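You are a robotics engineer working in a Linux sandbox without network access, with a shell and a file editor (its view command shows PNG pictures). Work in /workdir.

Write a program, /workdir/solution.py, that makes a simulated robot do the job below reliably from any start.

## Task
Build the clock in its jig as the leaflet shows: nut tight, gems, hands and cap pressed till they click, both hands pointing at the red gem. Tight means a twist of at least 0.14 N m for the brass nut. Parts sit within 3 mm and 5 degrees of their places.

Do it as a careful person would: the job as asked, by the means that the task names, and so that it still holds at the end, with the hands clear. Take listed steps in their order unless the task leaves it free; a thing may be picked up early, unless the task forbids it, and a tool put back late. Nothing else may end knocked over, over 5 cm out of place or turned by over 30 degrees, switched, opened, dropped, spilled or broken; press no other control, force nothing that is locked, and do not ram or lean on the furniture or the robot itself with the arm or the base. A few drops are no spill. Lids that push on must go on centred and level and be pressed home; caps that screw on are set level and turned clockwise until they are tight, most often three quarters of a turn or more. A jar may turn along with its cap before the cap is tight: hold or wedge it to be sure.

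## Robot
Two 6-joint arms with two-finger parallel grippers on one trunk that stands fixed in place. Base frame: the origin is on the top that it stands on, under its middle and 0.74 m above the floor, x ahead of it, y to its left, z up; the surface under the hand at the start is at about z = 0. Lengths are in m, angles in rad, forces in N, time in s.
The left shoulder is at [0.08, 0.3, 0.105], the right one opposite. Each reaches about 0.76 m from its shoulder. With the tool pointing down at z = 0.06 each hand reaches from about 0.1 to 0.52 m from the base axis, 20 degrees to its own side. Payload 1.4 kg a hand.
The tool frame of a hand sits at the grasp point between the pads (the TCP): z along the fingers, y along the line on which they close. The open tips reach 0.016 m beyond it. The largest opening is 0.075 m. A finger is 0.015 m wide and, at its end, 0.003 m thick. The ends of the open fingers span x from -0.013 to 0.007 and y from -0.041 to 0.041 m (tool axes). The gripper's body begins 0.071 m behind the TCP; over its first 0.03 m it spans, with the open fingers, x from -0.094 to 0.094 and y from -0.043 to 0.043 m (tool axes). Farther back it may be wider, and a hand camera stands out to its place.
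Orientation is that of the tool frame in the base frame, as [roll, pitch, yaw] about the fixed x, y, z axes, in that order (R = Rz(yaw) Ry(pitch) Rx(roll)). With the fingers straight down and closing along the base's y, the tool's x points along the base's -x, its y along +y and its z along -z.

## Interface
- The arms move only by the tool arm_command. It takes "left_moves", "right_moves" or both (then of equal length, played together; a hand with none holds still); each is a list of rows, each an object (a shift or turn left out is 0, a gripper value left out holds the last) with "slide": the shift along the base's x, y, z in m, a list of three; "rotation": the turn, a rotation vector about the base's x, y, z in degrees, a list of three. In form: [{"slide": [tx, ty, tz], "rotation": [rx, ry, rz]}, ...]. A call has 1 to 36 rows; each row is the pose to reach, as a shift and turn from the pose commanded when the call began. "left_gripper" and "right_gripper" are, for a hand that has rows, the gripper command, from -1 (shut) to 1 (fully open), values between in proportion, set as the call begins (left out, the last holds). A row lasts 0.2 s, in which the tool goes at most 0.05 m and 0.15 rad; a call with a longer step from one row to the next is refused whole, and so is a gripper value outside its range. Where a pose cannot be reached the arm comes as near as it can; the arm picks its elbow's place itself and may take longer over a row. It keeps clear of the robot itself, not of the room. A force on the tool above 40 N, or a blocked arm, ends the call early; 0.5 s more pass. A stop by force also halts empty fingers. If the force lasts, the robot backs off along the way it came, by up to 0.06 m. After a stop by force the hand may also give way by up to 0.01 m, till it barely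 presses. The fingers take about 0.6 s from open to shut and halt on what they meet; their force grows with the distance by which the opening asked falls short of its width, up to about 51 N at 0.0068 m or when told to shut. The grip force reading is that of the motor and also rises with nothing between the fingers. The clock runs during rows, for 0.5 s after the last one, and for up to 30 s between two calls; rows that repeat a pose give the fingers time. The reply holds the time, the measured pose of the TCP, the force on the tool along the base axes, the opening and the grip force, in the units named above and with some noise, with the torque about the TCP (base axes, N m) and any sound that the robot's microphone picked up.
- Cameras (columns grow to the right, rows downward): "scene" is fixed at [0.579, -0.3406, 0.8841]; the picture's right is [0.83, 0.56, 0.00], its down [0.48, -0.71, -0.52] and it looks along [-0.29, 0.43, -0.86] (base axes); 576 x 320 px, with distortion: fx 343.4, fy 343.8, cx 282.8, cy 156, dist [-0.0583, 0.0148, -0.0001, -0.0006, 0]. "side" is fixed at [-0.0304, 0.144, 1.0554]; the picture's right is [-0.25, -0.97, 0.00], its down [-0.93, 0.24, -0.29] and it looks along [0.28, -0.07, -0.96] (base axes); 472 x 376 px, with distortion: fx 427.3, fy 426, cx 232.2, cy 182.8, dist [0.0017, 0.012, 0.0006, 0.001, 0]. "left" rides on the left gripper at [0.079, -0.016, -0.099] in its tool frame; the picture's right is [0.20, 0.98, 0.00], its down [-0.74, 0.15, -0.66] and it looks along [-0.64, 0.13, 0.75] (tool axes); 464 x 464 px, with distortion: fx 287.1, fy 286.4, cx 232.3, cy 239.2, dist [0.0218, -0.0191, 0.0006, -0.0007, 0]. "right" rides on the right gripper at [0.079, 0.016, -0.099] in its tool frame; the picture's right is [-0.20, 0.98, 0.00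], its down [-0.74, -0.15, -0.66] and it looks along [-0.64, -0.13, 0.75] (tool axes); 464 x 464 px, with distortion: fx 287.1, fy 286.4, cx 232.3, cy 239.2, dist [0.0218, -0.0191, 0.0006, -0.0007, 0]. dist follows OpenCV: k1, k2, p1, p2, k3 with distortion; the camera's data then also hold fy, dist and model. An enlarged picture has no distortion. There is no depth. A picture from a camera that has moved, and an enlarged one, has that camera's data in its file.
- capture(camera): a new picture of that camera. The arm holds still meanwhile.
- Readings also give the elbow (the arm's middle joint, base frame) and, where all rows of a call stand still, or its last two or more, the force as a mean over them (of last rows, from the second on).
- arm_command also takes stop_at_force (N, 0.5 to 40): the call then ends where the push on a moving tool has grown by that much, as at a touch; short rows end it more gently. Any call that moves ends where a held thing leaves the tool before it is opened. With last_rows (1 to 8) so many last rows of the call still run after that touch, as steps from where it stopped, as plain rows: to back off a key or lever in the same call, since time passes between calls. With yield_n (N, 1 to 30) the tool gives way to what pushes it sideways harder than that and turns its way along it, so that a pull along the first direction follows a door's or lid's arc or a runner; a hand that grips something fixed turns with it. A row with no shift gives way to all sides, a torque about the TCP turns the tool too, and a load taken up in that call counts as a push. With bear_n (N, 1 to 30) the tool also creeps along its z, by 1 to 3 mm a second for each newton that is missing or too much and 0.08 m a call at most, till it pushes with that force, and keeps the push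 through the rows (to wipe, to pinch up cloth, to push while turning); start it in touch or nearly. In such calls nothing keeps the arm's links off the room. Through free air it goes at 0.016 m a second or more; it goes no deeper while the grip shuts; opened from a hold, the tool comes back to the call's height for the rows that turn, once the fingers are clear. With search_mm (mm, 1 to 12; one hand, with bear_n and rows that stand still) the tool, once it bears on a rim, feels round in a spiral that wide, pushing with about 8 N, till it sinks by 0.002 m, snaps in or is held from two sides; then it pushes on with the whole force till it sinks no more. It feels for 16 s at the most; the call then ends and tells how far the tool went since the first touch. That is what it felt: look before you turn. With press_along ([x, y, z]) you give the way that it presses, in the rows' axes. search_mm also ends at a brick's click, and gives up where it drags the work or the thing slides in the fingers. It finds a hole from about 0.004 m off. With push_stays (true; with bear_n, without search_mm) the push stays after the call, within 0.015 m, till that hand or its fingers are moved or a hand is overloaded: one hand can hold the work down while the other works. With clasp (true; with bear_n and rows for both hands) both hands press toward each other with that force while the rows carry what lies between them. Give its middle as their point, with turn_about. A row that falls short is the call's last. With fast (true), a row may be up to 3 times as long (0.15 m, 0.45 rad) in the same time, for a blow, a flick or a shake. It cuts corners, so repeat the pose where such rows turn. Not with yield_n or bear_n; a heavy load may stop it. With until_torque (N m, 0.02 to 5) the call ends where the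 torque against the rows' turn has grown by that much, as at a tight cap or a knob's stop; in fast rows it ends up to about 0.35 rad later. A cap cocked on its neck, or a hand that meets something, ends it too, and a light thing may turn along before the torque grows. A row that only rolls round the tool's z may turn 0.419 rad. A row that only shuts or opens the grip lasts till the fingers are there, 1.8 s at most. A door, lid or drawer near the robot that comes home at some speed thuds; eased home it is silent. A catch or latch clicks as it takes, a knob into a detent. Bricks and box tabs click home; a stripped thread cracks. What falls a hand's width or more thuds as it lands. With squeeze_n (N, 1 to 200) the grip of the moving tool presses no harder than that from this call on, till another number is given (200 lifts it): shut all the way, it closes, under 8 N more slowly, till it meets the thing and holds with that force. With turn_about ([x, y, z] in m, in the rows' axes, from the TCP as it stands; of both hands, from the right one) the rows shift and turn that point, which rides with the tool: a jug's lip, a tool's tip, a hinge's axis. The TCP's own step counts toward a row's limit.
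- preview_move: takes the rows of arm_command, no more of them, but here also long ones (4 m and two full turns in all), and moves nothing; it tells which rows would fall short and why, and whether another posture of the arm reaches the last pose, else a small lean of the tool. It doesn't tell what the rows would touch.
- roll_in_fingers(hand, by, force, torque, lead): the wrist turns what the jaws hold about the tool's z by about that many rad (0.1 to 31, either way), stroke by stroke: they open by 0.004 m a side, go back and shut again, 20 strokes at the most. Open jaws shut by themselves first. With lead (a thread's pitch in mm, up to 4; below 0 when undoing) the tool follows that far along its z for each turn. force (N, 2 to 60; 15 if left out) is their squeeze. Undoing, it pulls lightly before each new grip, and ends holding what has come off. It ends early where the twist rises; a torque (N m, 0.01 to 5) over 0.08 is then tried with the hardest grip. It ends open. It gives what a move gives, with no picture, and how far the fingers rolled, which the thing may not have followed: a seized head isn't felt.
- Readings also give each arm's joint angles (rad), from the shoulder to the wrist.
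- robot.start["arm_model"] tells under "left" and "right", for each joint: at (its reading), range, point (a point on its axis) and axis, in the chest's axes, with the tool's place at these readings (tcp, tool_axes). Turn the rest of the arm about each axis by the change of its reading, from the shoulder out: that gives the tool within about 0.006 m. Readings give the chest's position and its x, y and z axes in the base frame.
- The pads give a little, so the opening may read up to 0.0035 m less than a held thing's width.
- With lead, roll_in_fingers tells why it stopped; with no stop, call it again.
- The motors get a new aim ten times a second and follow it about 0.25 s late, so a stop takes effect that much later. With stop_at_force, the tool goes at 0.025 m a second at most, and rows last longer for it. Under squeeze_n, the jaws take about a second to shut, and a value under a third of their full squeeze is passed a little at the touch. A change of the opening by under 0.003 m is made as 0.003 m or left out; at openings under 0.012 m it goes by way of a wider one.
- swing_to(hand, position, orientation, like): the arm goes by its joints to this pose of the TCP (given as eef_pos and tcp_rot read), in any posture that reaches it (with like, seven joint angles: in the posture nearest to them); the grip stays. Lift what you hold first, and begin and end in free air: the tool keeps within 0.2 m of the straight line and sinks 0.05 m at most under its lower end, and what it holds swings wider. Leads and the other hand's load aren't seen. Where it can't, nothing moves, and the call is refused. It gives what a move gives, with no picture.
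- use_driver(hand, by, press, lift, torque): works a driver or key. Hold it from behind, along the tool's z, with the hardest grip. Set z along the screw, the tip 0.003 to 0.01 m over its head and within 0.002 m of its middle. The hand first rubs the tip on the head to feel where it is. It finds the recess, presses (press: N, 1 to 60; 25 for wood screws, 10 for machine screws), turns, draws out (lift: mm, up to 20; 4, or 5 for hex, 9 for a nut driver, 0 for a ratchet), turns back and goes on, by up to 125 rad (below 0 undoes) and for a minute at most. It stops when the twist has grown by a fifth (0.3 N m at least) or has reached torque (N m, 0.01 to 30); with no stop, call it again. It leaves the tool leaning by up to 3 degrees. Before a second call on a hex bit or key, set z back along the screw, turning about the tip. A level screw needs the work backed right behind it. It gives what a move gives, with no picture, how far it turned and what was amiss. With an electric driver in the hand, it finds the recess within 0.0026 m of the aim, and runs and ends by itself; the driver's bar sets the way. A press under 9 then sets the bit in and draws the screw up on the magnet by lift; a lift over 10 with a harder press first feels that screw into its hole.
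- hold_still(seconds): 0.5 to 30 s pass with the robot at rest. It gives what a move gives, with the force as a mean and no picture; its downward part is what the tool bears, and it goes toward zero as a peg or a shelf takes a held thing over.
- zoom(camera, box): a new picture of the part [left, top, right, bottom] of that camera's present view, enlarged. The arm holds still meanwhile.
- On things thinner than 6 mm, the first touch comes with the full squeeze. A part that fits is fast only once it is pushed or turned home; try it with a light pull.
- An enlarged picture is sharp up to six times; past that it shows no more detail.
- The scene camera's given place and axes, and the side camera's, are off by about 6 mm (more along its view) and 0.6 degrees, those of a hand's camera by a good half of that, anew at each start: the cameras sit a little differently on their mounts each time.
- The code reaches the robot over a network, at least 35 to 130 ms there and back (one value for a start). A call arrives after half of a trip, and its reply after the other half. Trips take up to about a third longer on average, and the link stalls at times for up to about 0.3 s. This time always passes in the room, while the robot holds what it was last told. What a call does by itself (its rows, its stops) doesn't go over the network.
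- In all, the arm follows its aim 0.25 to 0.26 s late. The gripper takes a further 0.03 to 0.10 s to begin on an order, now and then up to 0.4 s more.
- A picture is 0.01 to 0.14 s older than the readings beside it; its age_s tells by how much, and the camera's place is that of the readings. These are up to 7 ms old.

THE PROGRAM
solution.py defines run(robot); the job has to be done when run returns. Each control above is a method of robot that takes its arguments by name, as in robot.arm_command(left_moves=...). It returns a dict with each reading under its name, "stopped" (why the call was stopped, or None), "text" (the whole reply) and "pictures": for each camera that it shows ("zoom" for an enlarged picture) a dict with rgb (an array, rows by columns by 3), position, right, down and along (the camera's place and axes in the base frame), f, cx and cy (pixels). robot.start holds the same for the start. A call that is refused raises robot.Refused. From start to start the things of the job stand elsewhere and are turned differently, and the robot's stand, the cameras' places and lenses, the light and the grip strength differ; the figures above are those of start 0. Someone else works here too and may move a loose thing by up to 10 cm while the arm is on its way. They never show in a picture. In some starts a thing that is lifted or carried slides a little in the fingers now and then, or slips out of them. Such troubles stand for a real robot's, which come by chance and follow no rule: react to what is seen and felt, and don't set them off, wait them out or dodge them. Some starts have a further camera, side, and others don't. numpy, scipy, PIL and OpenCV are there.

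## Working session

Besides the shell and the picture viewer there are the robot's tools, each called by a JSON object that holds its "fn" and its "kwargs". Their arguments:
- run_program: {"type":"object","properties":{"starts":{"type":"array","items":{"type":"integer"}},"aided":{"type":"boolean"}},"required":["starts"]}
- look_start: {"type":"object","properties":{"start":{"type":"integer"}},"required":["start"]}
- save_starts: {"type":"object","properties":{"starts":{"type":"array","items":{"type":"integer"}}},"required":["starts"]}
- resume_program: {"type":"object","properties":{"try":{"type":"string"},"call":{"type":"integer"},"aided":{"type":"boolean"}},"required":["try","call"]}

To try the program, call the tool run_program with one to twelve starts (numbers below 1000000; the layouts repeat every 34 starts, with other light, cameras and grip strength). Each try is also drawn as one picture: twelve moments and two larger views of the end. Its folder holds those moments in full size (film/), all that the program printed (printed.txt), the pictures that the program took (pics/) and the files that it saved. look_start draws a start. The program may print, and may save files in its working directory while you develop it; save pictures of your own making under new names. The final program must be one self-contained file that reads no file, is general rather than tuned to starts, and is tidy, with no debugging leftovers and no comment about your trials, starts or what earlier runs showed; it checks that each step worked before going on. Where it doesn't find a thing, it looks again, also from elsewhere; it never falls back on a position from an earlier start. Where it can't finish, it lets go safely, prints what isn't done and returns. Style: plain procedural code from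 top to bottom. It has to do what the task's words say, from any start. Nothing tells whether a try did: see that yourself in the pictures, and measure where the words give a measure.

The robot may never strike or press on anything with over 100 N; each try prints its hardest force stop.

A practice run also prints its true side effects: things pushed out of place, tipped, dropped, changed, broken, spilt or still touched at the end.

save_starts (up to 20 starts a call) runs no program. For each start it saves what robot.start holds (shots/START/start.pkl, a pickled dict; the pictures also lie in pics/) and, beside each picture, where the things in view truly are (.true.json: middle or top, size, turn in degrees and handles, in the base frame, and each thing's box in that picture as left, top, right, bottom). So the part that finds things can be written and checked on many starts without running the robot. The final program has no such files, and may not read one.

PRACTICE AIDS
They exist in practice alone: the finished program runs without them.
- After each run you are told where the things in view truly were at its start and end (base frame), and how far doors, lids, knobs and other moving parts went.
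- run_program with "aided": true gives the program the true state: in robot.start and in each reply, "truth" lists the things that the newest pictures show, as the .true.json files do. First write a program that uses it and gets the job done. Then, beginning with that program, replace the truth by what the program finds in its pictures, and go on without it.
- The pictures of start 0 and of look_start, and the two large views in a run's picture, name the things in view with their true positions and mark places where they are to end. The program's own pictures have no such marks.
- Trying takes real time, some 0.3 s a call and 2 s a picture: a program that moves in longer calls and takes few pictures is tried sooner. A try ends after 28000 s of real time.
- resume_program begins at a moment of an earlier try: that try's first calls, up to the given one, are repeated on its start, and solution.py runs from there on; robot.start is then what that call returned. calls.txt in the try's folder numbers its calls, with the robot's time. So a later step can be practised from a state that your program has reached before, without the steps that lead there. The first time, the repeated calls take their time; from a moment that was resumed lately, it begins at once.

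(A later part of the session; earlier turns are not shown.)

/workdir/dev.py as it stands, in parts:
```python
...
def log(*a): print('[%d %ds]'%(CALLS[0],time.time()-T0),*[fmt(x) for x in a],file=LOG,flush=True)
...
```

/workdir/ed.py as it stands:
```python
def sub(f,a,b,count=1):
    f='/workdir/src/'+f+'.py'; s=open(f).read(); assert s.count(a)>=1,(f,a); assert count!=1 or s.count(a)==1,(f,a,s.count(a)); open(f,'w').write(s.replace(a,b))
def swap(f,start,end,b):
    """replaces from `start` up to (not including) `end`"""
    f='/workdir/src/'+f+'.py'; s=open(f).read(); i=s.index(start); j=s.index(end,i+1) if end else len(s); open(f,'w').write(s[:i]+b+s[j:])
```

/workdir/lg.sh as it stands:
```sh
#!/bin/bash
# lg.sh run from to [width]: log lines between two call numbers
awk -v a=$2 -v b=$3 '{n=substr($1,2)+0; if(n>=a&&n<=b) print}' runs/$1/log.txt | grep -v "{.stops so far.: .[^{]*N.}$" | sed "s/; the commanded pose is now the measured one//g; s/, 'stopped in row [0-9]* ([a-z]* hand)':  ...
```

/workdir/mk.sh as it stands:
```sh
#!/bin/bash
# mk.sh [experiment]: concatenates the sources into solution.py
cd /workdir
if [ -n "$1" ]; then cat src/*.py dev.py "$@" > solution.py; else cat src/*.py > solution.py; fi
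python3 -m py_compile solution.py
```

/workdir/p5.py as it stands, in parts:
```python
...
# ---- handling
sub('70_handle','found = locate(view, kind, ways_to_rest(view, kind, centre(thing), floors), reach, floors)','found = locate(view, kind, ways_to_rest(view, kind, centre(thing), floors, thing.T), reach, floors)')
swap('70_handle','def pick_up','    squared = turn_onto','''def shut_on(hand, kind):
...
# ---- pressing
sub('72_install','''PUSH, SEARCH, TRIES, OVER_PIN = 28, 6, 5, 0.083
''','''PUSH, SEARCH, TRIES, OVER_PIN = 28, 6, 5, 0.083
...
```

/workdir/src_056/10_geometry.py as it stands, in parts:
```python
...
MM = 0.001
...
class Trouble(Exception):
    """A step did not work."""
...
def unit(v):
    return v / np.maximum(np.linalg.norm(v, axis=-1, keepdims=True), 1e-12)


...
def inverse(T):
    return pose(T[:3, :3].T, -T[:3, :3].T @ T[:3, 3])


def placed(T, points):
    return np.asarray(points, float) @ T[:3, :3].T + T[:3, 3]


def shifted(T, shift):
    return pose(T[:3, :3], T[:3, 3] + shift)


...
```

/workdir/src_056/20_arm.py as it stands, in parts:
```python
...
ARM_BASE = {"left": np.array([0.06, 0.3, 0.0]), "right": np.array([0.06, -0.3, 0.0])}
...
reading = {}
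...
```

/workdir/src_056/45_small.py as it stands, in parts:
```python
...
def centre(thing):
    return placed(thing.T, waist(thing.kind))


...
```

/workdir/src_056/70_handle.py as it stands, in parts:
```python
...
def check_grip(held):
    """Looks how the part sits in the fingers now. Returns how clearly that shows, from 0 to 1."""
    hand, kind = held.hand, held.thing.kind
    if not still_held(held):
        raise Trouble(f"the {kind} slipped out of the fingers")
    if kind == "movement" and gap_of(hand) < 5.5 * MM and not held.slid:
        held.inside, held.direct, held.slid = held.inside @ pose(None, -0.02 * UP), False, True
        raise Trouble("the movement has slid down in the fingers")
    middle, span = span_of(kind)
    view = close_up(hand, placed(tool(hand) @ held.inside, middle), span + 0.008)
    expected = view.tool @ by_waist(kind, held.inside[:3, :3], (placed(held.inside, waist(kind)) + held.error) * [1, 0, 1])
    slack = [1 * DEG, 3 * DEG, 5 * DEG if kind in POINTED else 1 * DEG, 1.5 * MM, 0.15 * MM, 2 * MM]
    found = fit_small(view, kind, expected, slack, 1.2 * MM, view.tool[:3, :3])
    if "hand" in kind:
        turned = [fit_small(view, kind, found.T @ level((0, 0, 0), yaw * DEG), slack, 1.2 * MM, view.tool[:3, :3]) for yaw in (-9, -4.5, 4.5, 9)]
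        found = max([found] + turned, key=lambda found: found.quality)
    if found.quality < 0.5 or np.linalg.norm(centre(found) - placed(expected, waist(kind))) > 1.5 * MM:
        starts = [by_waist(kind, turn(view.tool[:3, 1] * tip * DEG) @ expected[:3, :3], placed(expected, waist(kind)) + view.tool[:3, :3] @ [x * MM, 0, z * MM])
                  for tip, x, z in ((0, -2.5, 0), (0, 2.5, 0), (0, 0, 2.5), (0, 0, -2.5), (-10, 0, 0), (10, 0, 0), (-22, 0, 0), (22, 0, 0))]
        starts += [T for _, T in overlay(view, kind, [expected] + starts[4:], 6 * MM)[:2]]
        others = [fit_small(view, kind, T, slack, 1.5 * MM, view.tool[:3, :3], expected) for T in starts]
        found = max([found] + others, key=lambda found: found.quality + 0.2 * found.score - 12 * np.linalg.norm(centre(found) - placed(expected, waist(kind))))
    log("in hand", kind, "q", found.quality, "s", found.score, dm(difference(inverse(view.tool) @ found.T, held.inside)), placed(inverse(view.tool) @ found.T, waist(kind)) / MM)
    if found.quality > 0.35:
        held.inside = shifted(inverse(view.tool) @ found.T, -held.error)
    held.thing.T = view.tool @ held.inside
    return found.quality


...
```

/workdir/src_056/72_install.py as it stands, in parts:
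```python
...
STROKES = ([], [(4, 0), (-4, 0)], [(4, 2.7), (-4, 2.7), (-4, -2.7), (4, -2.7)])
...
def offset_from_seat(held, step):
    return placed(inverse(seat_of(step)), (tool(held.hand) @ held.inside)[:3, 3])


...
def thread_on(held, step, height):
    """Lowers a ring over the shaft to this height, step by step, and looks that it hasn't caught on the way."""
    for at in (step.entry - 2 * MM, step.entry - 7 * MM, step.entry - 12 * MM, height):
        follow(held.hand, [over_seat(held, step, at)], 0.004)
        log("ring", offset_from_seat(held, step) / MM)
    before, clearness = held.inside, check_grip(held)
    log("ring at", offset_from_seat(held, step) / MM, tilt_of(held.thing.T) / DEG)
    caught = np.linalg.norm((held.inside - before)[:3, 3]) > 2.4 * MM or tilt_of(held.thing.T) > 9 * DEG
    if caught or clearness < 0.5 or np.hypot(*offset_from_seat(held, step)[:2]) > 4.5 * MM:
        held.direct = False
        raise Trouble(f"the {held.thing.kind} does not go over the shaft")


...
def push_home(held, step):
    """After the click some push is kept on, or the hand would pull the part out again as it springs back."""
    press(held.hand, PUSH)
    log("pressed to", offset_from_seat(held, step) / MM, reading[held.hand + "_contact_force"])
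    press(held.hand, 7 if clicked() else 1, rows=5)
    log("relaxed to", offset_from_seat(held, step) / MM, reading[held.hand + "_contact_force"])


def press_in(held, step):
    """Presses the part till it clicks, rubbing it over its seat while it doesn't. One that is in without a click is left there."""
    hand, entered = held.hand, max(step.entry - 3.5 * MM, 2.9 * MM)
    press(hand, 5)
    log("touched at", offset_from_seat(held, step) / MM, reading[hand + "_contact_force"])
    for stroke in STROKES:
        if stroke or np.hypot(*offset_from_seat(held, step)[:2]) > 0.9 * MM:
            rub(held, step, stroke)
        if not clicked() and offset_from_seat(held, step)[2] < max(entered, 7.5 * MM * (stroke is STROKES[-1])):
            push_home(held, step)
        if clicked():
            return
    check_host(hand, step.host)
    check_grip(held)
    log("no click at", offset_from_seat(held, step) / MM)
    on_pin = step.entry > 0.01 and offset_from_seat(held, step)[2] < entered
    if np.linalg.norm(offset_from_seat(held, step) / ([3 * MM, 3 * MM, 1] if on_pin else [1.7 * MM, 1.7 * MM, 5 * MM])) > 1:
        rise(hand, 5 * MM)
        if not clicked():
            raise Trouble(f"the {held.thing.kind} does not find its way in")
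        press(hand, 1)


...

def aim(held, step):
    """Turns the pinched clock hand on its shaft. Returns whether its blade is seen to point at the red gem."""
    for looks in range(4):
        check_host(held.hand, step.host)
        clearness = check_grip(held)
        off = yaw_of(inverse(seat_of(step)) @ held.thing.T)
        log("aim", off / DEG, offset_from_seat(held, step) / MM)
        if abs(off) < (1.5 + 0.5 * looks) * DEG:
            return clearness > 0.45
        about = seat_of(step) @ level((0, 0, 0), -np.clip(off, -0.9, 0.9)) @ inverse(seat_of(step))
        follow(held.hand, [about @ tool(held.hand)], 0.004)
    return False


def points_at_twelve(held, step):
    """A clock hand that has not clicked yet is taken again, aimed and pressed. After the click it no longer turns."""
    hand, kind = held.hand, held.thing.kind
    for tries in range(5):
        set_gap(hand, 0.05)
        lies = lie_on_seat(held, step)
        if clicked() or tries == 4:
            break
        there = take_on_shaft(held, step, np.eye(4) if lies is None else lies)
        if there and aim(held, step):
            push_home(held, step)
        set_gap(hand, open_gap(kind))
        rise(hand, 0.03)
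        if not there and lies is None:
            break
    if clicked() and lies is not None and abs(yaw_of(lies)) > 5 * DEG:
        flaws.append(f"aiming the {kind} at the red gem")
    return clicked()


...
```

```bash
cd /workdir && ./lg.sh 056_start179 870 1075 150 | grep -v "plate \|things \|preview\|search .* \[\]$" | head -70; cat src/50_search.py
```

```text
[870 2199s] plan gem (266.4 12.5 55.4 y-156.7 t118.0) right (269.5 13.8 66.0 y-156.7 t178.0) lean 120.0 direct False rough False 3.82 gap 31.0
[874 2205s] inspect failed gem None
[875 2206s] inspect failed gem None
[879 2216s] search ['gem','gem'] [280.0,33.2,14.8] 1 [('gem','(518.0 114.3 10.8 y24.7 t118.0)'),('gem','(534.5 101.8 10.8 y163.9 t118.0)'),('gem','(50
[881 2218s] search ['gem','gem'] [200.0,33.2,0.0] 1 [('gem','(518.0 114.3 10.8 y24.7 t118.0)'),('gem','(534.5 101.8 10.8 y163.9 t118.0)'),('gem','(503
[885 2228s] search ['gem','gem'] [320.0,-46.8,12.0] 1 [('gem','(518.0 114.3 10.8 y24.7 t118.0)'),('gem','(534.5 101.8 10.8 y163.9 t118.0)'),('gem','(5
[889 2239s] search ['gem','gem'] [240.0,113.2,0.0] 1 [('gem','(518.0 114.3 10.8 y24.7 t118.0)'),('gem','(534.5 101.8 10.8 y163.9 t118.0)'),('gem','(50
[889 2244s] plan pink gem (520.8 156.0 30.8 y10.8 t134.0) left (510.2 154.0 40.2 y-169.3 t146.0) lean -100.0 direct False rough False 4.49 gap 31.0
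[893 2252s] inspect failed pink gem None
[894 2254s] inspect failed pink gem None
[896 2259s] search ['pink gem','gem'] [520.0,153.2,0.0] 1 [('gem','(518.0 114.3 10.8 y24.7 t118.0)'),('gem','(534.5 101.8 10.8 y163.9 t118.0)'),('gem'
[898 2266s] search ['pink gem','gem'] [440.0,153.2,14.8] 1 [('gem','(518.0 114.3 10.8 y24.7 t118.0)'),('gem','(534.5 101.8 10.8 y163.9 t118.0)'),('gem
[900 2272s] search ['pink gem','gem'] [480.0,233.2,0.0] 1 [('gem','(518.0 114.3 10.8 y24.7 t118.0)'),('gem','(534.5 101.8 10.8 y163.9 t118.0)'),('gem'
[900 2277s] plan pink gem (578.3 410.5 4.1 y-155.3 t31.0) left (572.9 415.7 19.4 y-60.0 t145.0) lean -35.0 direct False rough True 3.81 gap 27.0
[905 2289s] inspect failed pink gem None
[906 2290s] inspect failed pink gem None
[908 2295s] search ['pink gem','gem'] [520.0,393.2,0.0] 1 [('gem','(518.0 114.3 10.8 y24.7 t118.0)'),('gem','(534.5 101.8 10.8 y163.9 t118.0)'),('gem'
[908 2299s] plan gem (503.0 56.0 10.8 y139.9 t118.0) left (505.7 54.6 20.7 y-90.0 t175.0) lean -5.0 direct False rough True 4.61 gap 33.0
[913 2309s] inspect failed gem None
[914 2310s] inspect failed gem None
[916 2315s] search ['gem','gem'] [520.0,73.2,0.0] 1 [('gem','(518.0 114.3 10.8 y24.7 t118.0)'),('gem','(534.5 101.8 10.8 y163.9 t118.0)'),('gem','(531
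[918 2318s] search ['gem','gem'] [440.0,73.2,24.6] 1 [('gem','(518.0 114.3 10.8 y24.7 t118.0)'),('gem','(534.5 101.8 10.8 y163.9 t118.0)'),('gem','(53
[922 2327s] search ['gem','gem'] [480.0,-46.8,0.0] 1 [('gem','(518.0 114.3 10.8 y24.7 t118.0)'),('gem','(534.5 101.8 10.8 y163.9 t118.0)'),('gem','(53
[927 2339s] search ['gem','gem'] [440.0,153.2,14.8] 1 [('gem','(518.0 114.3 10.8 y24.7 t118.0)'),('gem','(534.5 101.8 10.8 y163.9 t118.0)'),('gem','(5
[927 2342s] plan gem (518.0 114.3 10.8 y24.7 t118.0) left (510.2 120.7 17.2 y120.0 t140.0) lean 40.0 direct False rough True 4.96 gap 33.0
[929 2347s] inspect failed gem None
[930 2348s] inspect failed gem None
[932 2351s] search ['gem','gem'] [520.0,113.2,0.0] 1 [('gem','(534.5 101.8 10.8 y163.9 t118.0)'),('gem','(531.0 82.3 10.8 y161.0 t118.0)')]
[934 2355s] search ['gem','gem'] [440.0,73.2,24.6] 1 [('gem','(534.5 101.8 10.8 y163.9 t118.0)'),('gem','(531.0 82.3 10.8 y161.0 t118.0)')]
[936 2359s] search ['gem','gem'] [440.0,153.2,14.8] 1 [('gem','(534.5 101.8 10.8 y163.9 t118.0)'),('gem','(531.0 82.3 10.8 y161.0 t118.0)')]
[946 2376s] search ['pink gem','gem'] [120.0,113.2,0.0] 1 [('gem','(262.9 166.6 37.9 y146.6 t134.0)')]
[968 2419s] search ['pink gem','gem'] [360.0,33.2,44.6] 1 [('pink gem','(329.8 -227.8 8.0 y-157.7 t89.9)')]
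[968 2420s] plan pink gem (329.8 -227.8 8.0 y-157.7 t89.9) right (319.0 -232.4 17.7 y-156.9 t140.1) lean -50.0 direct False rough False 2.23 gap 31.0
[972 2429s] inspect right pink gem (329.1 -227.2 8.0 y-170.0 t89.6) q 0.78 s 0.88 moved [-0.7,0.4,0.1] sunk -0.05
[980 2436s] arrived True r[-0.1,1.9,-0.2] s[-6.7,-2.1,-6.6]
[981 2438s] gap pink gem 7 14.3
[982 2438s]   > arm_command {'squeeze_n': 200,'right_gripper': -1.0} {'stopped': 'stopped in row 2 (right hand): the held thing left the tool'}
[982 2438s] TROUBLE pink gem stopped in row 2 (right hand): the held thing left the tool
[984 2440s] plan pink gem (329.1 -227.2 8.0 y-170.0 t89.6) right (318.5 -232.4 17.8 y-153.7 t140.4) lean -50.0 direct False rough False 2.34 gap 31.0
[988 2444s] inspect right pink gem (298.0 -232.0 8.2 y-55.5 t89.6) q 0.74 s 0.91 moved [-26.8,-7.0,0.2] sunk -0.22
[989 2445s] plan pink gem (298.0 -232.0 8.0 y-55.5 t89.6) right (298.1 -232.4 20.0 y-78.9 t164.6) lean -105.0 direct False rough False 3.9 gap 31.0
[993 2452s] inspect right pink gem (295.9 -235.2 7.8 y-80.1 t88.0) q 0.71 s 0.91 moved [-2.0,-3.2,-0.0] sunk 0.1
[996 2456s] arrived True r[0.3,0.1,0.0] s[-0.1,1.0,0.2]
[997 2458s] gap pink gem 7 15.3
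[998 2459s] gap pink gem 200 14.8
[1000 2461s] in hand pink gem q 0.89 s 0.64 r[-0.0,0.9,0.2] s[0.7,-0.0,0.8] [-0.4,0.0,12.2]
[1000 2461s] lay (278.3 -79.3 31.3 y120.8 t165.0) (278.9 -80.1 20.0 y130.6 t89.5)
[1003 2471s] in hand pink gem q 0.68 s 0.74 r[0.0,0.1,-0.1] s[-0.3,-0.1,0.5] [-0.3,0.0,12.1]
[1005 2475s] laid r[0.4,0.4,0.1] s[-1.8,-0.3,-0.2] (277.0 -80.4 20.0 y132.4 t88.8) [0.7,-0.8,4.9]
[1008 2478s] inspect right pink gem (277.5 -81.6 16.7 y117.6 t88.6) q 0.68 s 0.89 moved [0.6,-1.2,-3.2] sunk 3.21
[1008 2478s] plan pink gem (277.5 -81.6 20.0 y117.6 t88.6) left (271.6 -71.6 30.0 y120.7 t141.4) lean -50.0 direct False rough False 2.44 gap 31.0
[1014 2491s] inspect left pink gem (282.0 -85.7 19.8 y96.1 t89.9) q 0.72 s 0.73 moved [4.4,-4.1,-0.2] sunk 0.15
[1017 2495s] arrived True r[0.3,0.2,-0.1] s[0.1,0.4,0.3]
[1018 2497s] gap pink gem 7 15.3
[1019 2498s] gap pink gem 200 14.8
[1021 2500s] in hand pink gem q 0.64 s 0.48 r[-0.2,-1.2,-0.0] s[-0.0,0.0,-0.1] [1.4,0.0,11.3]
[1021 2500s] lay (312.1 -80.5 30.2 y19.1 t160.5) (314.8 -79.6 16.1 y19.0 t31.3)
[1024 2507s] in hand pink gem q 0.82 s 0.69 r[-0.1,0.1,0.2] s[0.2,-0.0,-0.2] [1.3,0.0,11.5]
[1026 2511s] laid r[1.1,-0.3,-0.2] s[-0.4,2.5,0.4] (314.5 -76.9 16.4 y19.1 t30.5) [-2.0,2.6,4.2]
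[1029 2514s] inspect left pink gem (313.1 -79.6 16.1 y-43.1 t30.7) q 0.72 s 0.88 moved [-1.8,-4.8,-0.3] sunk 0.04
[1029 2514s] plan pink gem (313.1 -79.6 16.1 y-43.1 t30.7) right (320.1 -86.2 31.7 y136.5 t149.3) lean 0.0 direct False rough False 1.15 gap 31.0
[1035 2529s] inspect right pink gem (308.7 -76.9 16.0 y-41.6 t31.1) q 0.81 s 0.82 moved [-4.4,2.7,-0.1] sunk 0.08
[1037 2532s] arrived True r[-0.0,0.3,0.0] s[0.4,-1.1,0.7]
[1038 2534s] gap pink gem 7 15.3
[1039 2535s] gap pink gem 200 14.6
[1041 2537s] in hand pink gem q 0.78 s 0.76 r[0.1,0.9,-0.2] s[2.5,-0.1,2.2] [0.4,-0.1,14.5]
[1041 2537s] lay (275.2 -116.1 33.8 y-139.5 t180.0) (274.6 -116.7 16.0 y40.5 t0.1)
[1043 2543s] in hand pink gem q 0.75 s 0.75 r[-0.1,0.2,-0.2] s[-0.2,-0.0,0.5] [0.5,-0.1,14.3]
[1045 2547s] laid r[-0.0,-0.2,0.2] s[-0.2,0.1,1.1] (274.4 -116.6 17.2 y40.9 t0.3) [0.1,1.4,1.0]
[1048 2549s] inspect right pink gem (273.8 -117.0 16.1 y-7.6 t0.6) q 0.76 s 0.86 moved [-0.5,-0.4,-1.1] sunk -0.12


# ---------------------------------------------------------------- looking round

surveyed = []


def look_from_above(hand, point, aside=0.0):
    """A view of the point, or None where the arm doesn't get to one."""
    T = viewpoint(hand, point, room_around(things), aside=aside)
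    if T is None:
        return None
    try:
        park(partner(hand))
        travel(hand, T)
    except Trouble as trouble:
        print(f"looking round: {trouble}")
        log("TROUBLE", "looking", trouble)
        rise(hand, 0.03)
        return None
    return take(hand)


def lies_on(plate, thing):
    return np.all(np.abs(placed(inverse(plate.T), centre(thing))[:2]) < corners_of(plate.kind).max(0)[:2])


def check_plates(view, fresh=None):
    """Takes the places of the tray and the board anew, for they slide. What lies on them moves along, but for a part just seen."""
    for plate in loose(*PLATES):
        shape = SHAPES[plate.kind]
        if (plate.T[:3, 3] - view.eye) @ view.T[:3, 2] < 0.02 or share_in_sight(view, shape, plate.T) < 0.25:
            continue
        found = fit([view], shape, plate.T, [0.5 * DEG, 0.5 * DEG, 2 * DEG, 5 * MM, 5 * MM, 2 * MM], 7 * MM)
        pushed = refind(view, plate.kind, plate.T, LEVEL, 0.03)
        found = pushed if pushed and pushed.quality > found.quality + 0.15 else found
        log("plate", plate.kind, found is pushed, found.quality, dm(difference(found.T, plate.T)))
        if found.quality > 0.55:
            change = flat_at(found.T, 0) @ inverse(plate.T)
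            for thing in [thing for thing in loose(*SMALL) if thing is not fresh and lies_on(plate, thing)] + [plate]:
                thing.T = change @ thing.T


def search(kinds, near, seen=(), within=1.0, spacing=0.31):
    """Looks over the table, nearest to a point first, till one more thing of these kinds is noted."""
    spots, floors = [0.28, the("base").T[1, 3], 0] + grid([0.24, 0.44, 0], 0.04), floor_map()
    spots[:, 2] = height_at(floors, spots)
    spots = spots[(spots[:, 2] < 0.05) & (np.linalg.norm((spots - near)[:, :2], axis=1) < within)]
    views, known = list(seen), len(loose(*kinds))
    while len(loose(*kinds)) == known:
        for view in views:
            sight = spots - view.eye
            well_seen = in_sight(view, spots, 8 * MM) & (np.linalg.norm(sight, axis=1) < spacing) & (unit(sight) @ view.T[:3, 2] > 0.8)
            spots = spots[~well_seen | hidden(floors, view.eye, spots + 4 * MM * UP)]
        if not len(spots):
            return False
        spots = spots[np.argsort(np.linalg.norm((spots - near)[:, :2], axis=1))]
        spot, spots = spots[0], spots[1:]
        hand = min(HANDS, key=lambda hand: abs(np.linalg.norm(spot - ARM_BASE[hand]) - 0.25))
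        views = list(filter(None, [look_from_above(hand, spot)]))
        for view in views:
            check_plates(view)
        for kind in set(kinds) & set(LARGE):
            find_large(views, kind, LEVEL)
        find_small(views, set(kinds) & fallen)
        log("search", kinds, spot / MM, len(views), [(thing.kind, where(thing.T)) for thing in loose(*kinds)])
    return True


def survey():
    """Calibrates both arms and their cameras, and notes where everything lies."""
    for hand in HANDS:
        mount_given[hand] = inverse(read_pose[hand]) @ camera_pose(robot.start["pictures"][hand])
        first = view_of(hand, robot.start["pictures"][hand])
        lenses[hand] = Record(K=first.K, dist=first.dist, size=np.array(first.rgb.shape[1::-1]))
        follow(hand, [shifted(tool(hand), [-0.03, 0, 0.15 - tool(hand)[2, 3]])], gap=FULL_GAP)
    views = []
    for hand, bearings in (("right", (-10, 30, 70)), ("left", (-70, -30, 10, 50))):
        for bearing in np.array(bearings) * DEG:
            travel(hand, pose(hand_turn(bearing, 3 * DEG), placed(level(ARM_BASE[hand], bearing), [0.21, 0, 0.175])))
            views.append(take(hand))
        own = views[-len(bearings):]
        learn_colour_cast(own)
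        find_fingers([refreshed(view) for view in own])
        if hand == "right":
            park(hand)
    for kind in ("base", "tray", "dial"):
        find_large([refreshed(view) for view in views], kind, ROUGH)
    base = the("base").T[:3, 3]
    # Only points to aim the cameras at: what the sweep did not show is first looked for beside the jig, then searched for everywhere.
    dial = the("dial").T[:3, 3] if all_of("dial") else base + [0.04, 0.27, 0.03]
    tray = the("tray").T[:3, 3] + TRAY_TOP * UP if all_of("tray") else base + [-0.04, -0.23, 0]
    board = base + [0.12, -0.24, BOARD_TOP]
    for hand, point, aside in (("left", dial, 50), ("left", dial, -40), ("left", base + BASE_TOP * UP, 50), ("left", base + BASE_TOP * UP, -50),
                               ("left", tray, 0), ("left", board, 0), ("right", base + BASE_TOP * UP, 0), ("right", tray, -50),
                               ("right", tray, 50), ("right", board, 0), ("right", board + [-0.09, -0.13, 0], 0)):
        views += filter(None, [look_from_above(hand, point, aside * DEG)])
    take_bearings(views, (0.03, 6 * MM))
    for seen_from_afar in all_of("tray"):
        forget(seen_from_afar)
    for kind in ("dial", "tray", "board"):
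        if not all_of(kind):
            find_large(views[7:], kind, LEVEL)
    take_bearings(views, (3 * MM,))
    for kind, near in (("dial", dial), ("tray", tray), ("board", board)):
        if not all_of(kind):
            search([kind], near)
    the("base").fixed = True
    find_small(views)
    log("survey", [(thing.kind, where(thing.T)) for thing in things])
    surveyed.extend(views)
```

```bash
cd /workdir && cat > e.py <<'E'
from ed import *
sub('72_install','''        log("ring", offset_from_seat(held, step) / MM)
''','''        log("ring", offset_from_seat(held, step) / MM)
        if reading[held.hand + "_contact_force"][2] > 3 and np.hypot(*offset_from_seat(held, step)[:2]) > 2.5 * MM:
            raise Trouble(f"the {held.thing.kind} has come down on the tip of the shaft")
''')
src=open('src/72_install.py').read()
a=src.index('def aim(held'); b=src.index('def points_at_twelve')
aim=src[a:b]; src=src[:a]+src[b:]
src=src.replace('def press_in(held',aim+'def press_in(held')
open('src/72_install.py','w').write(src)
sub('72_install','''7.5 * MM * (stroke is STROKES[-1])):
            push_home(held, step)
''','''7.5 * MM * (stroke is STROKES[-1])):
            if "hand" in held.thing.kind and not aim(held, step):
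                break
            push_home(held, step)
''')
sub('70_handle','''    if found.quality > 0.35:
        held.inside''','''    if "hand" in kind and placed(inverse(view.tool), centre(found))[2] > 19.5 * MM:  # a hub so far beyond the tips would not be held
        found.quality = 0.0
    if found.quality > 0.35:
        held.inside''')
E
PYTHONPATH=. python3 e.py; grep -h "in hand \(hour\|minute\)" runs/04[1-8]*/log.txt runs/056*/log.txt | awk '{z=$NF; sub(/\]/,"",z); print int(z)}' | sort -n | uniq -c | tr '\n' ';'; cat exp2.py; cat z18.py
```

```text
      1 6;      4 7;      2 8;      2 9;      8 10;     14 11;     66 12;     83 13;     64 14;     33 15;     26 16;     11 17;      5 18;      2 19;      2 21;JOB=[k for k in JOB if 'gem' not in k]
LIMIT=2400
ONCE=set()
plain_onto,plain_down,plain_pick=come_onto,come_down,pick_up
def come_onto(held,step):
    if held.thing.kind=='rubber washer' and 'r' not in ONCE:
        ONCE.add('r'); held.inside=shifted(held.inside,np.array([-4.7*MM,0,0])); log('INJECT aim')
    plain_onto(held,step)
NOW=['']
def pick_up(thing,pick,step):
    NOW[0]=thing.kind; return plain_pick(thing,pick,step)
def come_down(hand,T):
    deeper='hand' in NOW[0] and T[2,3]>0.028
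    return plain_down(hand,shifted(T,-3*MM*UP*deeper))
import pickle,glob,sys,re,numpy as np
for d in sorted(glob.glob(f'runs/{sys.argv[1]}_start*')):
    f=open(d+'/rec.pkl','rb'); st=pickle.load(f); rows=[]
    while 1:
        try: c,a,r=pickle.load(f)
        except Exception: break
        if not isinstance(r,dict) or 'left_tcp_rot' not in r: continue
        t={x['name']:x for x in r.get('truth') or []}
        rows.append((a.get('until_torque'),t.get('brass nut',{}).get('yaw'),t.get('steel washer',{}).get('yaw'),c,str(r.get('heard'))))
    I=[i for i,x in enumerate(rows) if x[0]]
    if not I: continue
    j=next((i for i in range(I[-1],len(rows)) if 'right' in str(rows[i]) or i>I[-1]+45),len(rows))-1
    L=open(d+'/log.txt').read(); H=' '.join(x[4] for x in rows)
    print(d[-3:],'set',rows[I[0]-1][1],'end',rows[j][1],'washer',rows[I[0]-1][2],rows[j][2],re.findall(r'felt dial \[.*?, .*?, (.*?)\]',L),re.findall(r'twists (.*)',L),'snap',H.count('snap'),'pop',H.count('pop'),'crack' in H)
```

```bash
cd /workdir && cat > exp.py <<'E'
JOB=[k for k in JOB if 'gem' not in k]
LIMIT=2100
ONCE=set()
plain_over=over_seat
def over_seat(held,step,height):
    T=plain_over(held,step,height)
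    if held.thing.kind=='steel washer' and abs(height-step.entry+2*MM)<1e-6 and 's' not in ONCE:
        ONCE.add('s'); log('INJECT stray'); return shifted(T,-4.2*MM*unit((T[:3,3]-ARM_BASE[held.hand])*[1,1,0]))
    return T
E
./mk.sh exp.py
```

```text
(no output)
```

{"fn": "run_program", "kwargs": {"starts": [178,181,167,77,183,184,154,158], "aided": true}}

```text
start 178: the program ran to its end; ended at 814 s after 414 calls; force stops 2, the hardest at 45 N; side effects: none; picture: runs/057_start178/film.png
truly, at the start (base frame, m): clock movement middle [0.16, 0.477, 0.027], turned -88.0 degrees; rubber washer middle [0.406, 0.171, 0.02], turned -94.0 degrees; clock dial middle [0.422, 0.575, 0.032], turned -90.0 degrees; steel washer middle [0.402, 0.121, 0.019], turned -94.0 degrees; brass nut middle [0.398, 0.071, 0.022], turned -94.0 degrees; hour hand middle [0.465, 0.154, 0.022], turned 176.0 degrees; minute hand middle [0.456, 0.044, 0.022], turned 176.0 degrees; centre cap middle [0.352, -0.077, 0.006], turned 125.0 degrees; green gem middle [0.179, 0.137, 0.008], turned -25.0 degrees; pink gem middle [0.332, 0.075, 0.017], turned -90.0 degrees; blue gem middle [0.158, 0.223, 0.008], turned -83.0 degrees; green gem middle [0.114, 0.088, 0.008], turned 16.0 degrees; pink gem middle [0.252, 0.035, 0.017], turned -90.0 degrees; blue gem middle [0.332, 0.115, 0.017], turned -90.0 degrees; green gem middle [0.199, -0.004, 0.009], turned 82.0 degrees; pink gem middle [0.197, 0.291, 0.009], turned 104.0 degrees
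truly, at the end (base frame, m): clock movement middle [0.331, 0.33, 0.047], turned -92.0 degrees; rubber washer middle [0.338, 0.33, 0.038], turned -79.0 degrees; clock dial middle [0.337, 0.33, 0.042], turned -92.0 degrees; steel washer middle [0.338, 0.33, 0.045], turned -66.0 degrees; brass nut middle [0.337, 0.33, 0.05], turned -115.0 degrees; hour hand middle [0.355, 0.329, 0.058], turned -91.0 degrees; minute hand middle [0.365, 0.329, 0.066], turned -91.0 degrees; centre cap middle [0.337, 0.33, 0.076], turned 174.0 degrees; green gem middle [0.179, 0.137, 0.008], turned -25.0 degrees; pink gem middle [0.332, 0.075, 0.017], turned -90.0 degrees; blue gem middle [0.158, 0.223, 0.008], turned -83.0 degrees; green gem middle [0.114, 0.088, 0.008], turned 16.0 degrees; pink gem middle [0.252, 0.035, 0.017], turned -90.0 degrees; blue gem middle [0.332, 0.115, 0.017], turned -90.0 degrees; green gem middle [0.199, -0.004, 0.009], turned 82.0 degrees; pink gem middle [0.197, 0.291, 0.009], turned 104.0 degrees
movement: stopped in row 4 (left hand): the force on the tool passed its limit at 45 N (the readings are from after the stop); the commanded pose is now the measured one
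movement: stopped in row 4 (left hand): the force on the tool passed its limit at 45 N (the readings are from after the stop); the commanded pose is now the measured one
movement: the movement has slid down in the fingers
The clock is built.

start 181: the program ran to its end; ended at 1046 s after 511 calls; force stops 0; side effects: none; picture: runs/057_start181/film.png
truly, at the start (base frame, m): clock movement middle [0.48, 0.16, 0.027], turned 157.0 degrees; rubber washer middle [0.422, -0.035, 0.02], turned -90.0 degrees; clock dial middle [0.38, 0.414, 0.032], turned -68.0 degrees; steel washer middle [0.422, -0.085, 0.019], turned -90.0 degrees; brass nut middle [0.422, -0.135, 0.022], turned -90.0 degrees; hour hand middle [0.482, -0.048, 0.022], turned 180.0 degrees; minute hand middle [0.482, -0.158, 0.022], turned -180.0 degrees; centre cap middle [0.385, -0.194, 0.006], turned 95.0 degrees; green gem middle [0.298, -0.086, 0.017], turned -87.0 degrees; pink gem middle [0.34, -0.124, 0.017], turned -87.0 degrees; blue gem middle [0.185, 0.165, 0.008], turned -47.0 degrees; green gem middle [0.302, -0.165, 0.017], turned -87.0 degrees; pink gem middle [0.262, -0.167, 0.017], turned -87.0 degrees; blue gem middle [0.338, -0.084, 0.017], turned -87.0 degrees; green gem middle [0.159, -0.103, 0.008], turned 174.0 degrees; pink gem middle [0.131, -0.052, 0.008], turned 95.0 degrees
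truly, at the end (base frame, m): clock movement middle [0.331, 0.131, 0.047], turned -90.0 degrees; rubber washer middle [0.337, 0.131, 0.038], turned -84.0 degrees; clock dial middle [0.337, 0.132, 0.042], turned -91.0 degrees; steel washer middle [0.337, 0.131, 0.045], turned -71.0 degrees; brass nut middle [0.337, 0.131, 0.05], turned 115.0 degrees; hour hand middle [0.354, 0.131, 0.058], turned -91.0 degrees; minute hand middle [0.364, 0.131, 0.066], turned -91.0 degrees; centre cap middle [0.337, 0.131, 0.076], turned 164.0 degrees; green gem middle [0.296, -0.087, 0.017], turned -86.0 degrees; pink gem middle [0.338, -0.124, 0.017], turned -86.0 degrees; blue gem middle [0.185, 0.165, 0.008], turned -47.0 degrees; green gem middle [0.301, -0.167, 0.017], turned -86.0 degrees; pink gem middle [0.261, -0.169, 0.017], turned -86.0 degrees; blue gem middle [0.336, -0.084, 0.017], turned -86.0 degrees; green gem middle [0.159, -0.103, 0.008], turned 174.0 degrees; pink gem middle [0.131, -0.052, 0.008], turned 95.0 degrees
steel washer: the steel washer has come down on the tip of the shaft
The clock is built.

start 167: the program ran to its end; ended at 989 s after 467 calls; force stops 0; side effects: none; picture: runs/057_start167/film.png
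truly, at the start (base frame, m): clock movement middle [0.195, 0.36, 0.027], turned 67.0 degrees; rubber washer middle [0.423, -0.004, 0.02], turned -92.0 degrees; clock dial middle [0.365, 0.394, 0.032], turned -102.0 degrees; steel washer middle [0.422, -0.054, 0.019], turned -92.0 degrees; brass nut middle [0.42, -0.104, 0.022], turned -92.0 degrees; hour hand middle [0.483, -0.019, 0.022], turned 178.0 degrees; minute hand middle [0.48, -0.129, 0.022], turned 178.0 degrees; centre cap middle [0.44, -0.142, 0.014], turned -13.0 degrees; green gem middle [0.292, -0.035, 0.017], turned -90.0 degrees; pink gem middle [0.332, -0.075, 0.017], turned -90.0 degrees; blue gem middle [0.17, 0.057, 0.008], turned -48.0 degrees; green gem middle [0.265, -0.196, 0.008], turned 44.0 degrees; pink gem middle [0.093, 0.026, 0.008], turned -111.0 degrees; blue gem middle [0.332, -0.035, 0.017], turned -90.0 degrees; green gem middle [0.252, -0.075, 0.017], turned -90.0 degrees; pink gem middle [0.309, 0.072, 0.008], turned 180.0 degrees
truly, at the end (base frame, m): clock movement middle [0.33, 0.18, 0.047], turned -91.0 degrees; rubber washer middle [0.337, 0.18, 0.038], turned -87.0 degrees; clock dial middle [0.337, 0.179, 0.042], turned -90.0 degrees; steel washer middle [0.336, 0.18, 0.045], turned -78.0 degrees; brass nut middle [0.336, 0.18, 0.05], turned -74.0 degrees; hour hand middle [0.354, 0.18, 0.058], turned -90.0 degrees; minute hand middle [0.364, 0.18, 0.066], turned -89.0 degrees; centre cap middle [0.336, 0.18, 0.076], turned 60.0 degrees; green gem middle [0.297, -0.033, 0.017], turned -91.0 degrees; pink gem middle [0.336, -0.074, 0.017], turned -91.0 degrees; blue gem middle [0.17, 0.057, 0.008], turned -48.0 degrees; green gem middle [0.265, -0.196, 0.008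], turned 44.0 degrees; pink gem middle [0.093, 0.026, 0.008], turned -111.0 degrees; blue gem middle [0.337, -0.034, 0.017], turned -91.0 degrees; green gem middle [0.256, -0.073, 0.017], turned -91.0 degrees; pink gem middle [0.309, 0.072, 0.008], turned 180.0 degrees
The clock is built.

start 77: the program ran to its end; ended at 1490 s after 653 calls; force stops 0; side effects: none; picture: runs/057_start77/film.png
truly, at the start (base frame, m): clock movement middle [0.144, 0.133, 0.027], turned 125.0 degrees; rubber washer middle [0.407, -0.094, 0.02], turned -81.0 degrees; clock dial middle [0.302, 0.401, 0.032], turned -67.0 degrees; steel washer middle [0.415, -0.143, 0.019], turned -81.0 degrees; brass nut middle [0.423, -0.192, 0.022], turned -81.0 degrees; hour hand middle [0.469, -0.097, 0.022], turned -171.0 degrees; minute hand middle [0.485, -0.206, 0.022], turned -171.0 degrees; centre cap middle [0.398, -0.279, 0.006], turned 83.0 degrees; green gem middle [0.191, -0.089, 0.008], turned -38.0 degrees; pink gem middle [0.332, -0.125, 0.017], turned -90.0 degrees; blue gem middle [0.133, 0.006, 0.008], turned -49.0 degrees; green gem middle [0.152, -0.089, 0.009], turned 90.0 degrees; pink gem middle [0.215, -0.216, 0.009], turned -174.0 degrees; blue gem middle [0.332, -0.085, 0.017], turned -90.0 degrees; green gem middle [0.171, -0.164, 0.009], turned 78.0 degrees; pink gem middle [0.207, -0.001, 0.009], turned 90.0 degrees
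truly, at the end (base frame, m): clock movement middle [0.331, 0.131, 0.047], turned -90.0 degrees; clock dial middle [0.337, 0.131, 0.042], turned -91.0 degrees; steel washer middle [0.336, 0.131, 0.045], turned -54.0 degrees; brass nut middle [0.337, 0.131, 0.05], turned -60.0 degrees; hour hand middle [0.355, 0.13, 0.058], turned -90.0 degrees; minute hand middle [0.365, 0.13, 0.066], turned -90.0 degrees; centre cap middle [0.337, 0.131, 0.076], turned 27.0 degrees; green gem middle [0.191, -0.089, 0.008], turned -38.0 degrees; pink gem middle [0.33, -0.12, 0.017], turned -93.0 degrees; blue gem middle [0.133, 0.006, 0.008], turned -49.0 degrees; green gem middle [0.152, -0.089, 0.009], turned 90.0 degrees; pink gem middle [0.215, -0.216, 0.009], turned -174.0 degrees; blue gem middle [0.333, -0.081, 0.017], turned -100.0 degrees; green gem middle [0.171, -0.164, 0.009], turned 78.0 degrees; pink gem middle [0.207, -0.001, 0.009], turned 90.0 degrees; blue gem middle [0.294, -0.226, 0.009], turned -59.0 degrees
minute hand: the blade of the minute hand does not show between the fingers
cap: the cap could not be gripped
The clock is built.

start 183: the program ran to its end; ended at 875 s after 433 calls; force stops 0; side effects: none; picture: runs/057_start183/film.png
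truly, at the start (base frame, m): clock movement middle [0.129, 0.157, 0.027], turned 42.0 degrees; rubber washer middle [0.422, -0.035, 0.02], turned -90.0 degrees; clock dial middle [0.407, 0.36, 0.032], turned -83.0 degrees; steel washer middle [0.422, -0.085, 0.019], turned -90.0 degrees; brass nut middle [0.422, -0.135, 0.022], turned -90.0 degrees; hour hand middle [0.482, -0.048, 0.022], turned 180.0 degrees; minute hand middle [0.482, -0.158, 0.022], turned -180.0 degrees; centre cap middle [0.385, -0.203, 0.006], turned -34.0 degrees; green gem middle [0.208, 0.057, 0.008], turned -96.0 degrees; pink gem middle [0.332, -0.125, 0.017], turned -90.0 degrees; blue gem middle [0.107, 0.052, 0.008], turned 131.0 degrees; green gem middle [0.092, -0.032, 0.008], turned 22.0 degrees; pink gem middle [0.176, -0.132, 0.009], turned 154.0 degrees; blue gem middle [0.332, -0.085, 0.017], turned -90.0 degrees; green gem middle [0.252, -0.125, 0.017], turned -90.0 degrees; pink gem middle [0.167, 0.024, 0.009], turned 157.0 degrees
truly, at the end (base frame, m): clock movement middle [0.332, 0.131, 0.047], turned -91.0 degrees; clock dial middle [0.338, 0.13, 0.042], turned -90.0 degrees; steel washer middle [0.337, 0.13, 0.045], turned -93.0 degrees; brass nut middle [0.338, 0.13, 0.05], turned -88.0 degrees; hour hand middle [0.355, 0.131, 0.058], turned -90.0 degrees; minute hand middle [0.365, 0.131, 0.066], turned -90.0 degrees; centre cap middle [0.338, 0.13, 0.076], turned 12.0 degrees; green gem middle [0.208, 0.057, 0.008], turned -96.0 degrees; pink gem middle [0.332, -0.125, 0.017], turned -90.0 degrees; blue gem middle [0.107, 0.052, 0.008], turned 131.0 degrees; green gem middle [0.092, -0.032, 0.008], turned 22.0 degrees; pink gem middle [0.176, -0.132,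 0.009], turned 154.0 degrees; blue gem middle [0.332, -0.085, 0.017], turned -90.0 degrees; green gem middle [0.252, -0.125, 0.017], turned -90.0 degrees; pink gem middle [0.167, 0.024, 0.009], turned 157.0 degrees; blue gem middle [0.176, -0.082, 0.009], turned -146.0 degrees
The clock is built.

start 184: the program ran to its end; ended at 1651 s after 585 calls; force stops 0; side effects: none; picture: runs/057_start184/film.png
truly, at the start (base frame, m): clock movement middle [0.135, 0.194, 0.027], turned -179.0 degrees; rubber washer middle [0.41, -0.051, 0.02], turned -88.0 degrees; clock dial middle [0.384, 0.398, 0.032], turned -121.0 degrees; steel washer middle [0.412, -0.101, 0.019], turned -88.0 degrees; brass nut middle [0.414, -0.151, 0.022], turned -88.0 degrees; hour hand middle [0.471, -0.062, 0.022], turned -178.0 degrees; minute hand middle [0.475, -0.171, 0.022], turned -178.0 degrees; centre cap middle [0.382, -0.187, 0.006], turned 75.0 degrees; green gem middle [0.292, -0.085, 0.017], turned -90.0 degrees; pink gem middle [0.332, -0.125, 0.017], turned -90.0 degrees; blue gem middle [0.098, 0.053, 0.008], turned 115.0 degrees; green gem middle [0.202, -0.137, 0.008], turned -21.0 degrees; pink gem middle [0.212, -0.187, 0.009], turned -162.0 degrees; blue gem middle [0.38, -0.066, 0.009], turned 88.0 degrees; green gem middle [0.11, -0.017, 0.009], turned 35.0 degrees; pink gem middle [0.199, 0.007, 0.009], turned 94.0 degrees
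truly, at the end (base frame, m): clock movement middle [0.331, 0.129, 0.047], turned -90.0 degrees; rubber washer middle [0.337, 0.129, 0.038], turned 21.0 degrees; clock dial middle [0.337, 0.128, 0.042], turned -88.0 degrees; steel washer middle [0.337, 0.129, 0.051], turned -66.0 degrees; brass nut middle [0.415, -0.15, 0.022], turned -88.0 degrees; hour hand middle [0.473, -0.061, 0.022], turned -179.0 degrees; minute hand middle [0.476, -0.171, 0.022], turned -178.0 degrees; centre cap middle [0.382, -0.187, 0.006], turned 75.0 degrees; green gem middle [0.292, -0.085, 0.017], turned -90.0 degrees; pink gem middle [0.332, -0.125, 0.017], turned -90.0 degrees; blue gem middle [0.098, 0.053, 0.008], turned 115.0 degrees; green gem middle [0.202, -0.137, 0.008], turned -21.0 degrees; pink gem middle [0.212, -0.187, 0.009], turned -162.0 degrees; blue gem middle [0.38, -0.066, 0.009], turned 88.0 degrees; green gem middle [0.11, -0.017, 0.009], turned 35.0 degrees; pink gem middle [0.199, 0.007, 0.009], turned 94.0 degrees
steel washer: the steel washer is not home
Stopped: no steel washer was found.
Not done: steel washer, nut, hour hand, minute hand, cap

start 154: the program ran to its end; ended at 861 s after 435 calls; force stops 0; side effects: none; picture: runs/057_start154/film.png
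truly, at the start (base frame, m): clock movement middle [0.146, 0.101, 0.027], turned 38.0 degrees; rubber washer middle [0.391, -0.015, 0.02], turned -88.0 degrees; clock dial middle [0.343, 0.417, 0.032], turned -57.0 degrees; steel washer middle [0.393, -0.065, 0.019], turned -88.0 degrees; brass nut middle [0.396, -0.115, 0.022], turned -88.0 degrees; hour hand middle [0.452, -0.025, 0.022], turned -178.0 degrees; minute hand middle [0.457, -0.135, 0.022], turned -178.0 degrees; centre cap middle [0.398, -0.165, 0.024], turned -88.0 degrees; green gem middle [0.11, -0.002, 0.008], turned -48.0 degrees; pink gem middle [0.332, -0.125, 0.017], turned -90.0 degrees; blue gem middle [0.196, -0.012, 0.008], turned 53.0 degrees; green gem middle [0.126, -0.122, 0.008], turned -82.0 degrees; pink gem middle [0.161, -0.162, 0.009], turned 128.0 degrees; blue gem middle [0.332, -0.085, 0.017], turned -90.0 degrees; green gem middle [0.14, -0.055, 0.009], turned -171.0 degrees; pink gem middle [0.315, -0.009, 0.009], turned -67.0 degrees
truly, at the end (base frame, m): clock movement middle [0.331, 0.13, 0.047], turned -92.0 degrees; rubber washer middle [0.337, 0.13, 0.038], turned -173.0 degrees; clock dial middle [0.337, 0.129, 0.042], turned -90.0 degrees; steel washer middle [0.336, 0.13, 0.045], turned -74.0 degrees; brass nut middle [0.337, 0.13, 0.05], turned -58.0 degrees; hour hand middle [0.354, 0.13, 0.058], turned -91.0 degrees; minute hand middle [0.364, 0.13, 0.066], turned -90.0 degrees; centre cap middle [0.337, 0.13, 0.076], turned -167.0 degrees; green gem middle [0.11, -0.002, 0.008], turned -48.0 degrees; pink gem middle [0.332, -0.129, 0.017], turned -89.0 degrees; blue gem middle [0.196, -0.012, 0.008], turned 53.0 degrees; green gem middle [0.126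, -0.122, 0.008], turned -82.0 degrees; pink gem middle [0.161, -0.162, 0.009], turned 128.0 degrees; blue gem middle [0.332, -0.089, 0.017], turned -89.0 degrees; green gem middle [0.14, -0.055, 0.009], turned -171.0 degrees; pink gem middle [0.315, -0.009, 0.009], turned -67.0 degrees
The clock is built.

start 158: the program ran to its end; ended at 1034 s after 507 calls; force stops 0; side effects: none; picture: runs/057_start158/film.png
truly, at the start (base frame, m): clock movement middle [0.127, 0.166, 0.027], turned 132.0 degrees; rubber washer middle [0.43, 0.03, 0.02], turned -91.0 degrees; clock dial middle [0.402, 0.462, 0.032], turned -102.0 degrees; steel washer middle [0.429, -0.02, 0.019], turned -91.0 degrees; brass nut middle [0.428, -0.07, 0.022], turned -91.0 degrees; hour hand middle [0.489, 0.016, 0.022], turned 179.0 degrees; minute hand middle [0.487, -0.094, 0.022], turned 179.0 degrees; centre cap middle [0.449, -0.135, 0.014], turned -76.0 degrees; green gem middle [0.289, -0.031, 0.017], turned -89.0 degrees; pink gem middle [0.378, -0.075, 0.008], turned 116.0 degrees; blue gem middle [0.17, 0.098, 0.008], turned 94.0 degrees; green gem middle [0.168, -0.161, 0.008], turned 130.0 degrees; pink gem middle [0.272, -0.195, 0.009], turned -148.0 degrees; blue gem middle [0.329, -0.03, 0.017], turned -89.0 degrees; green gem middle [0.119, 0.015, 0.009], turned -23.0 degrees; pink gem middle [0.191, -0.022, 0.009], turned 138.0 degrees
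truly, at the end (base frame, m): clock movement middle [0.331, 0.18, 0.047], turned -91.0 degrees; rubber washer middle [0.337, 0.18, 0.038], turned -88.0 degrees; clock dial middle [0.337, 0.179, 0.042], turned -90.0 degrees; steel washer middle [0.337, 0.18, 0.045], turned -93.0 degrees; brass nut middle [0.337, 0.18, 0.05], turned -105.0 degrees; hour hand middle [0.354, 0.179, 0.058], turned -93.0 degrees; minute hand middle [0.364, 0.179, 0.066], turned -91.0 degrees; centre cap middle [0.337, 0.18, 0.076], turned 75.0 degrees; green gem middle [0.289, -0.031, 0.017], turned -89.0 degrees; pink gem middle [0.378, -0.075, 0.008], turned 116.0 degrees; blue gem middle [0.17, 0.098, 0.008], turned 94.0 degrees; green gem middle [0.168, -0.161, 0.008], turned 130.0 degrees; pink gem middle [0.272, -0.195, 0.009], turned -148.0 degrees; blue gem middle [0.329, -0.03, 0.017], turned -89.0 degrees; green gem middle [0.119, 0.015, 0.009], turned -23.0 degrees; pink gem middle [0.191, -0.022, 0.009], turned 138.0 degrees
minute hand: the minute hand does not find its way in
cap: the cap does not find its way in
The clock is built.
```

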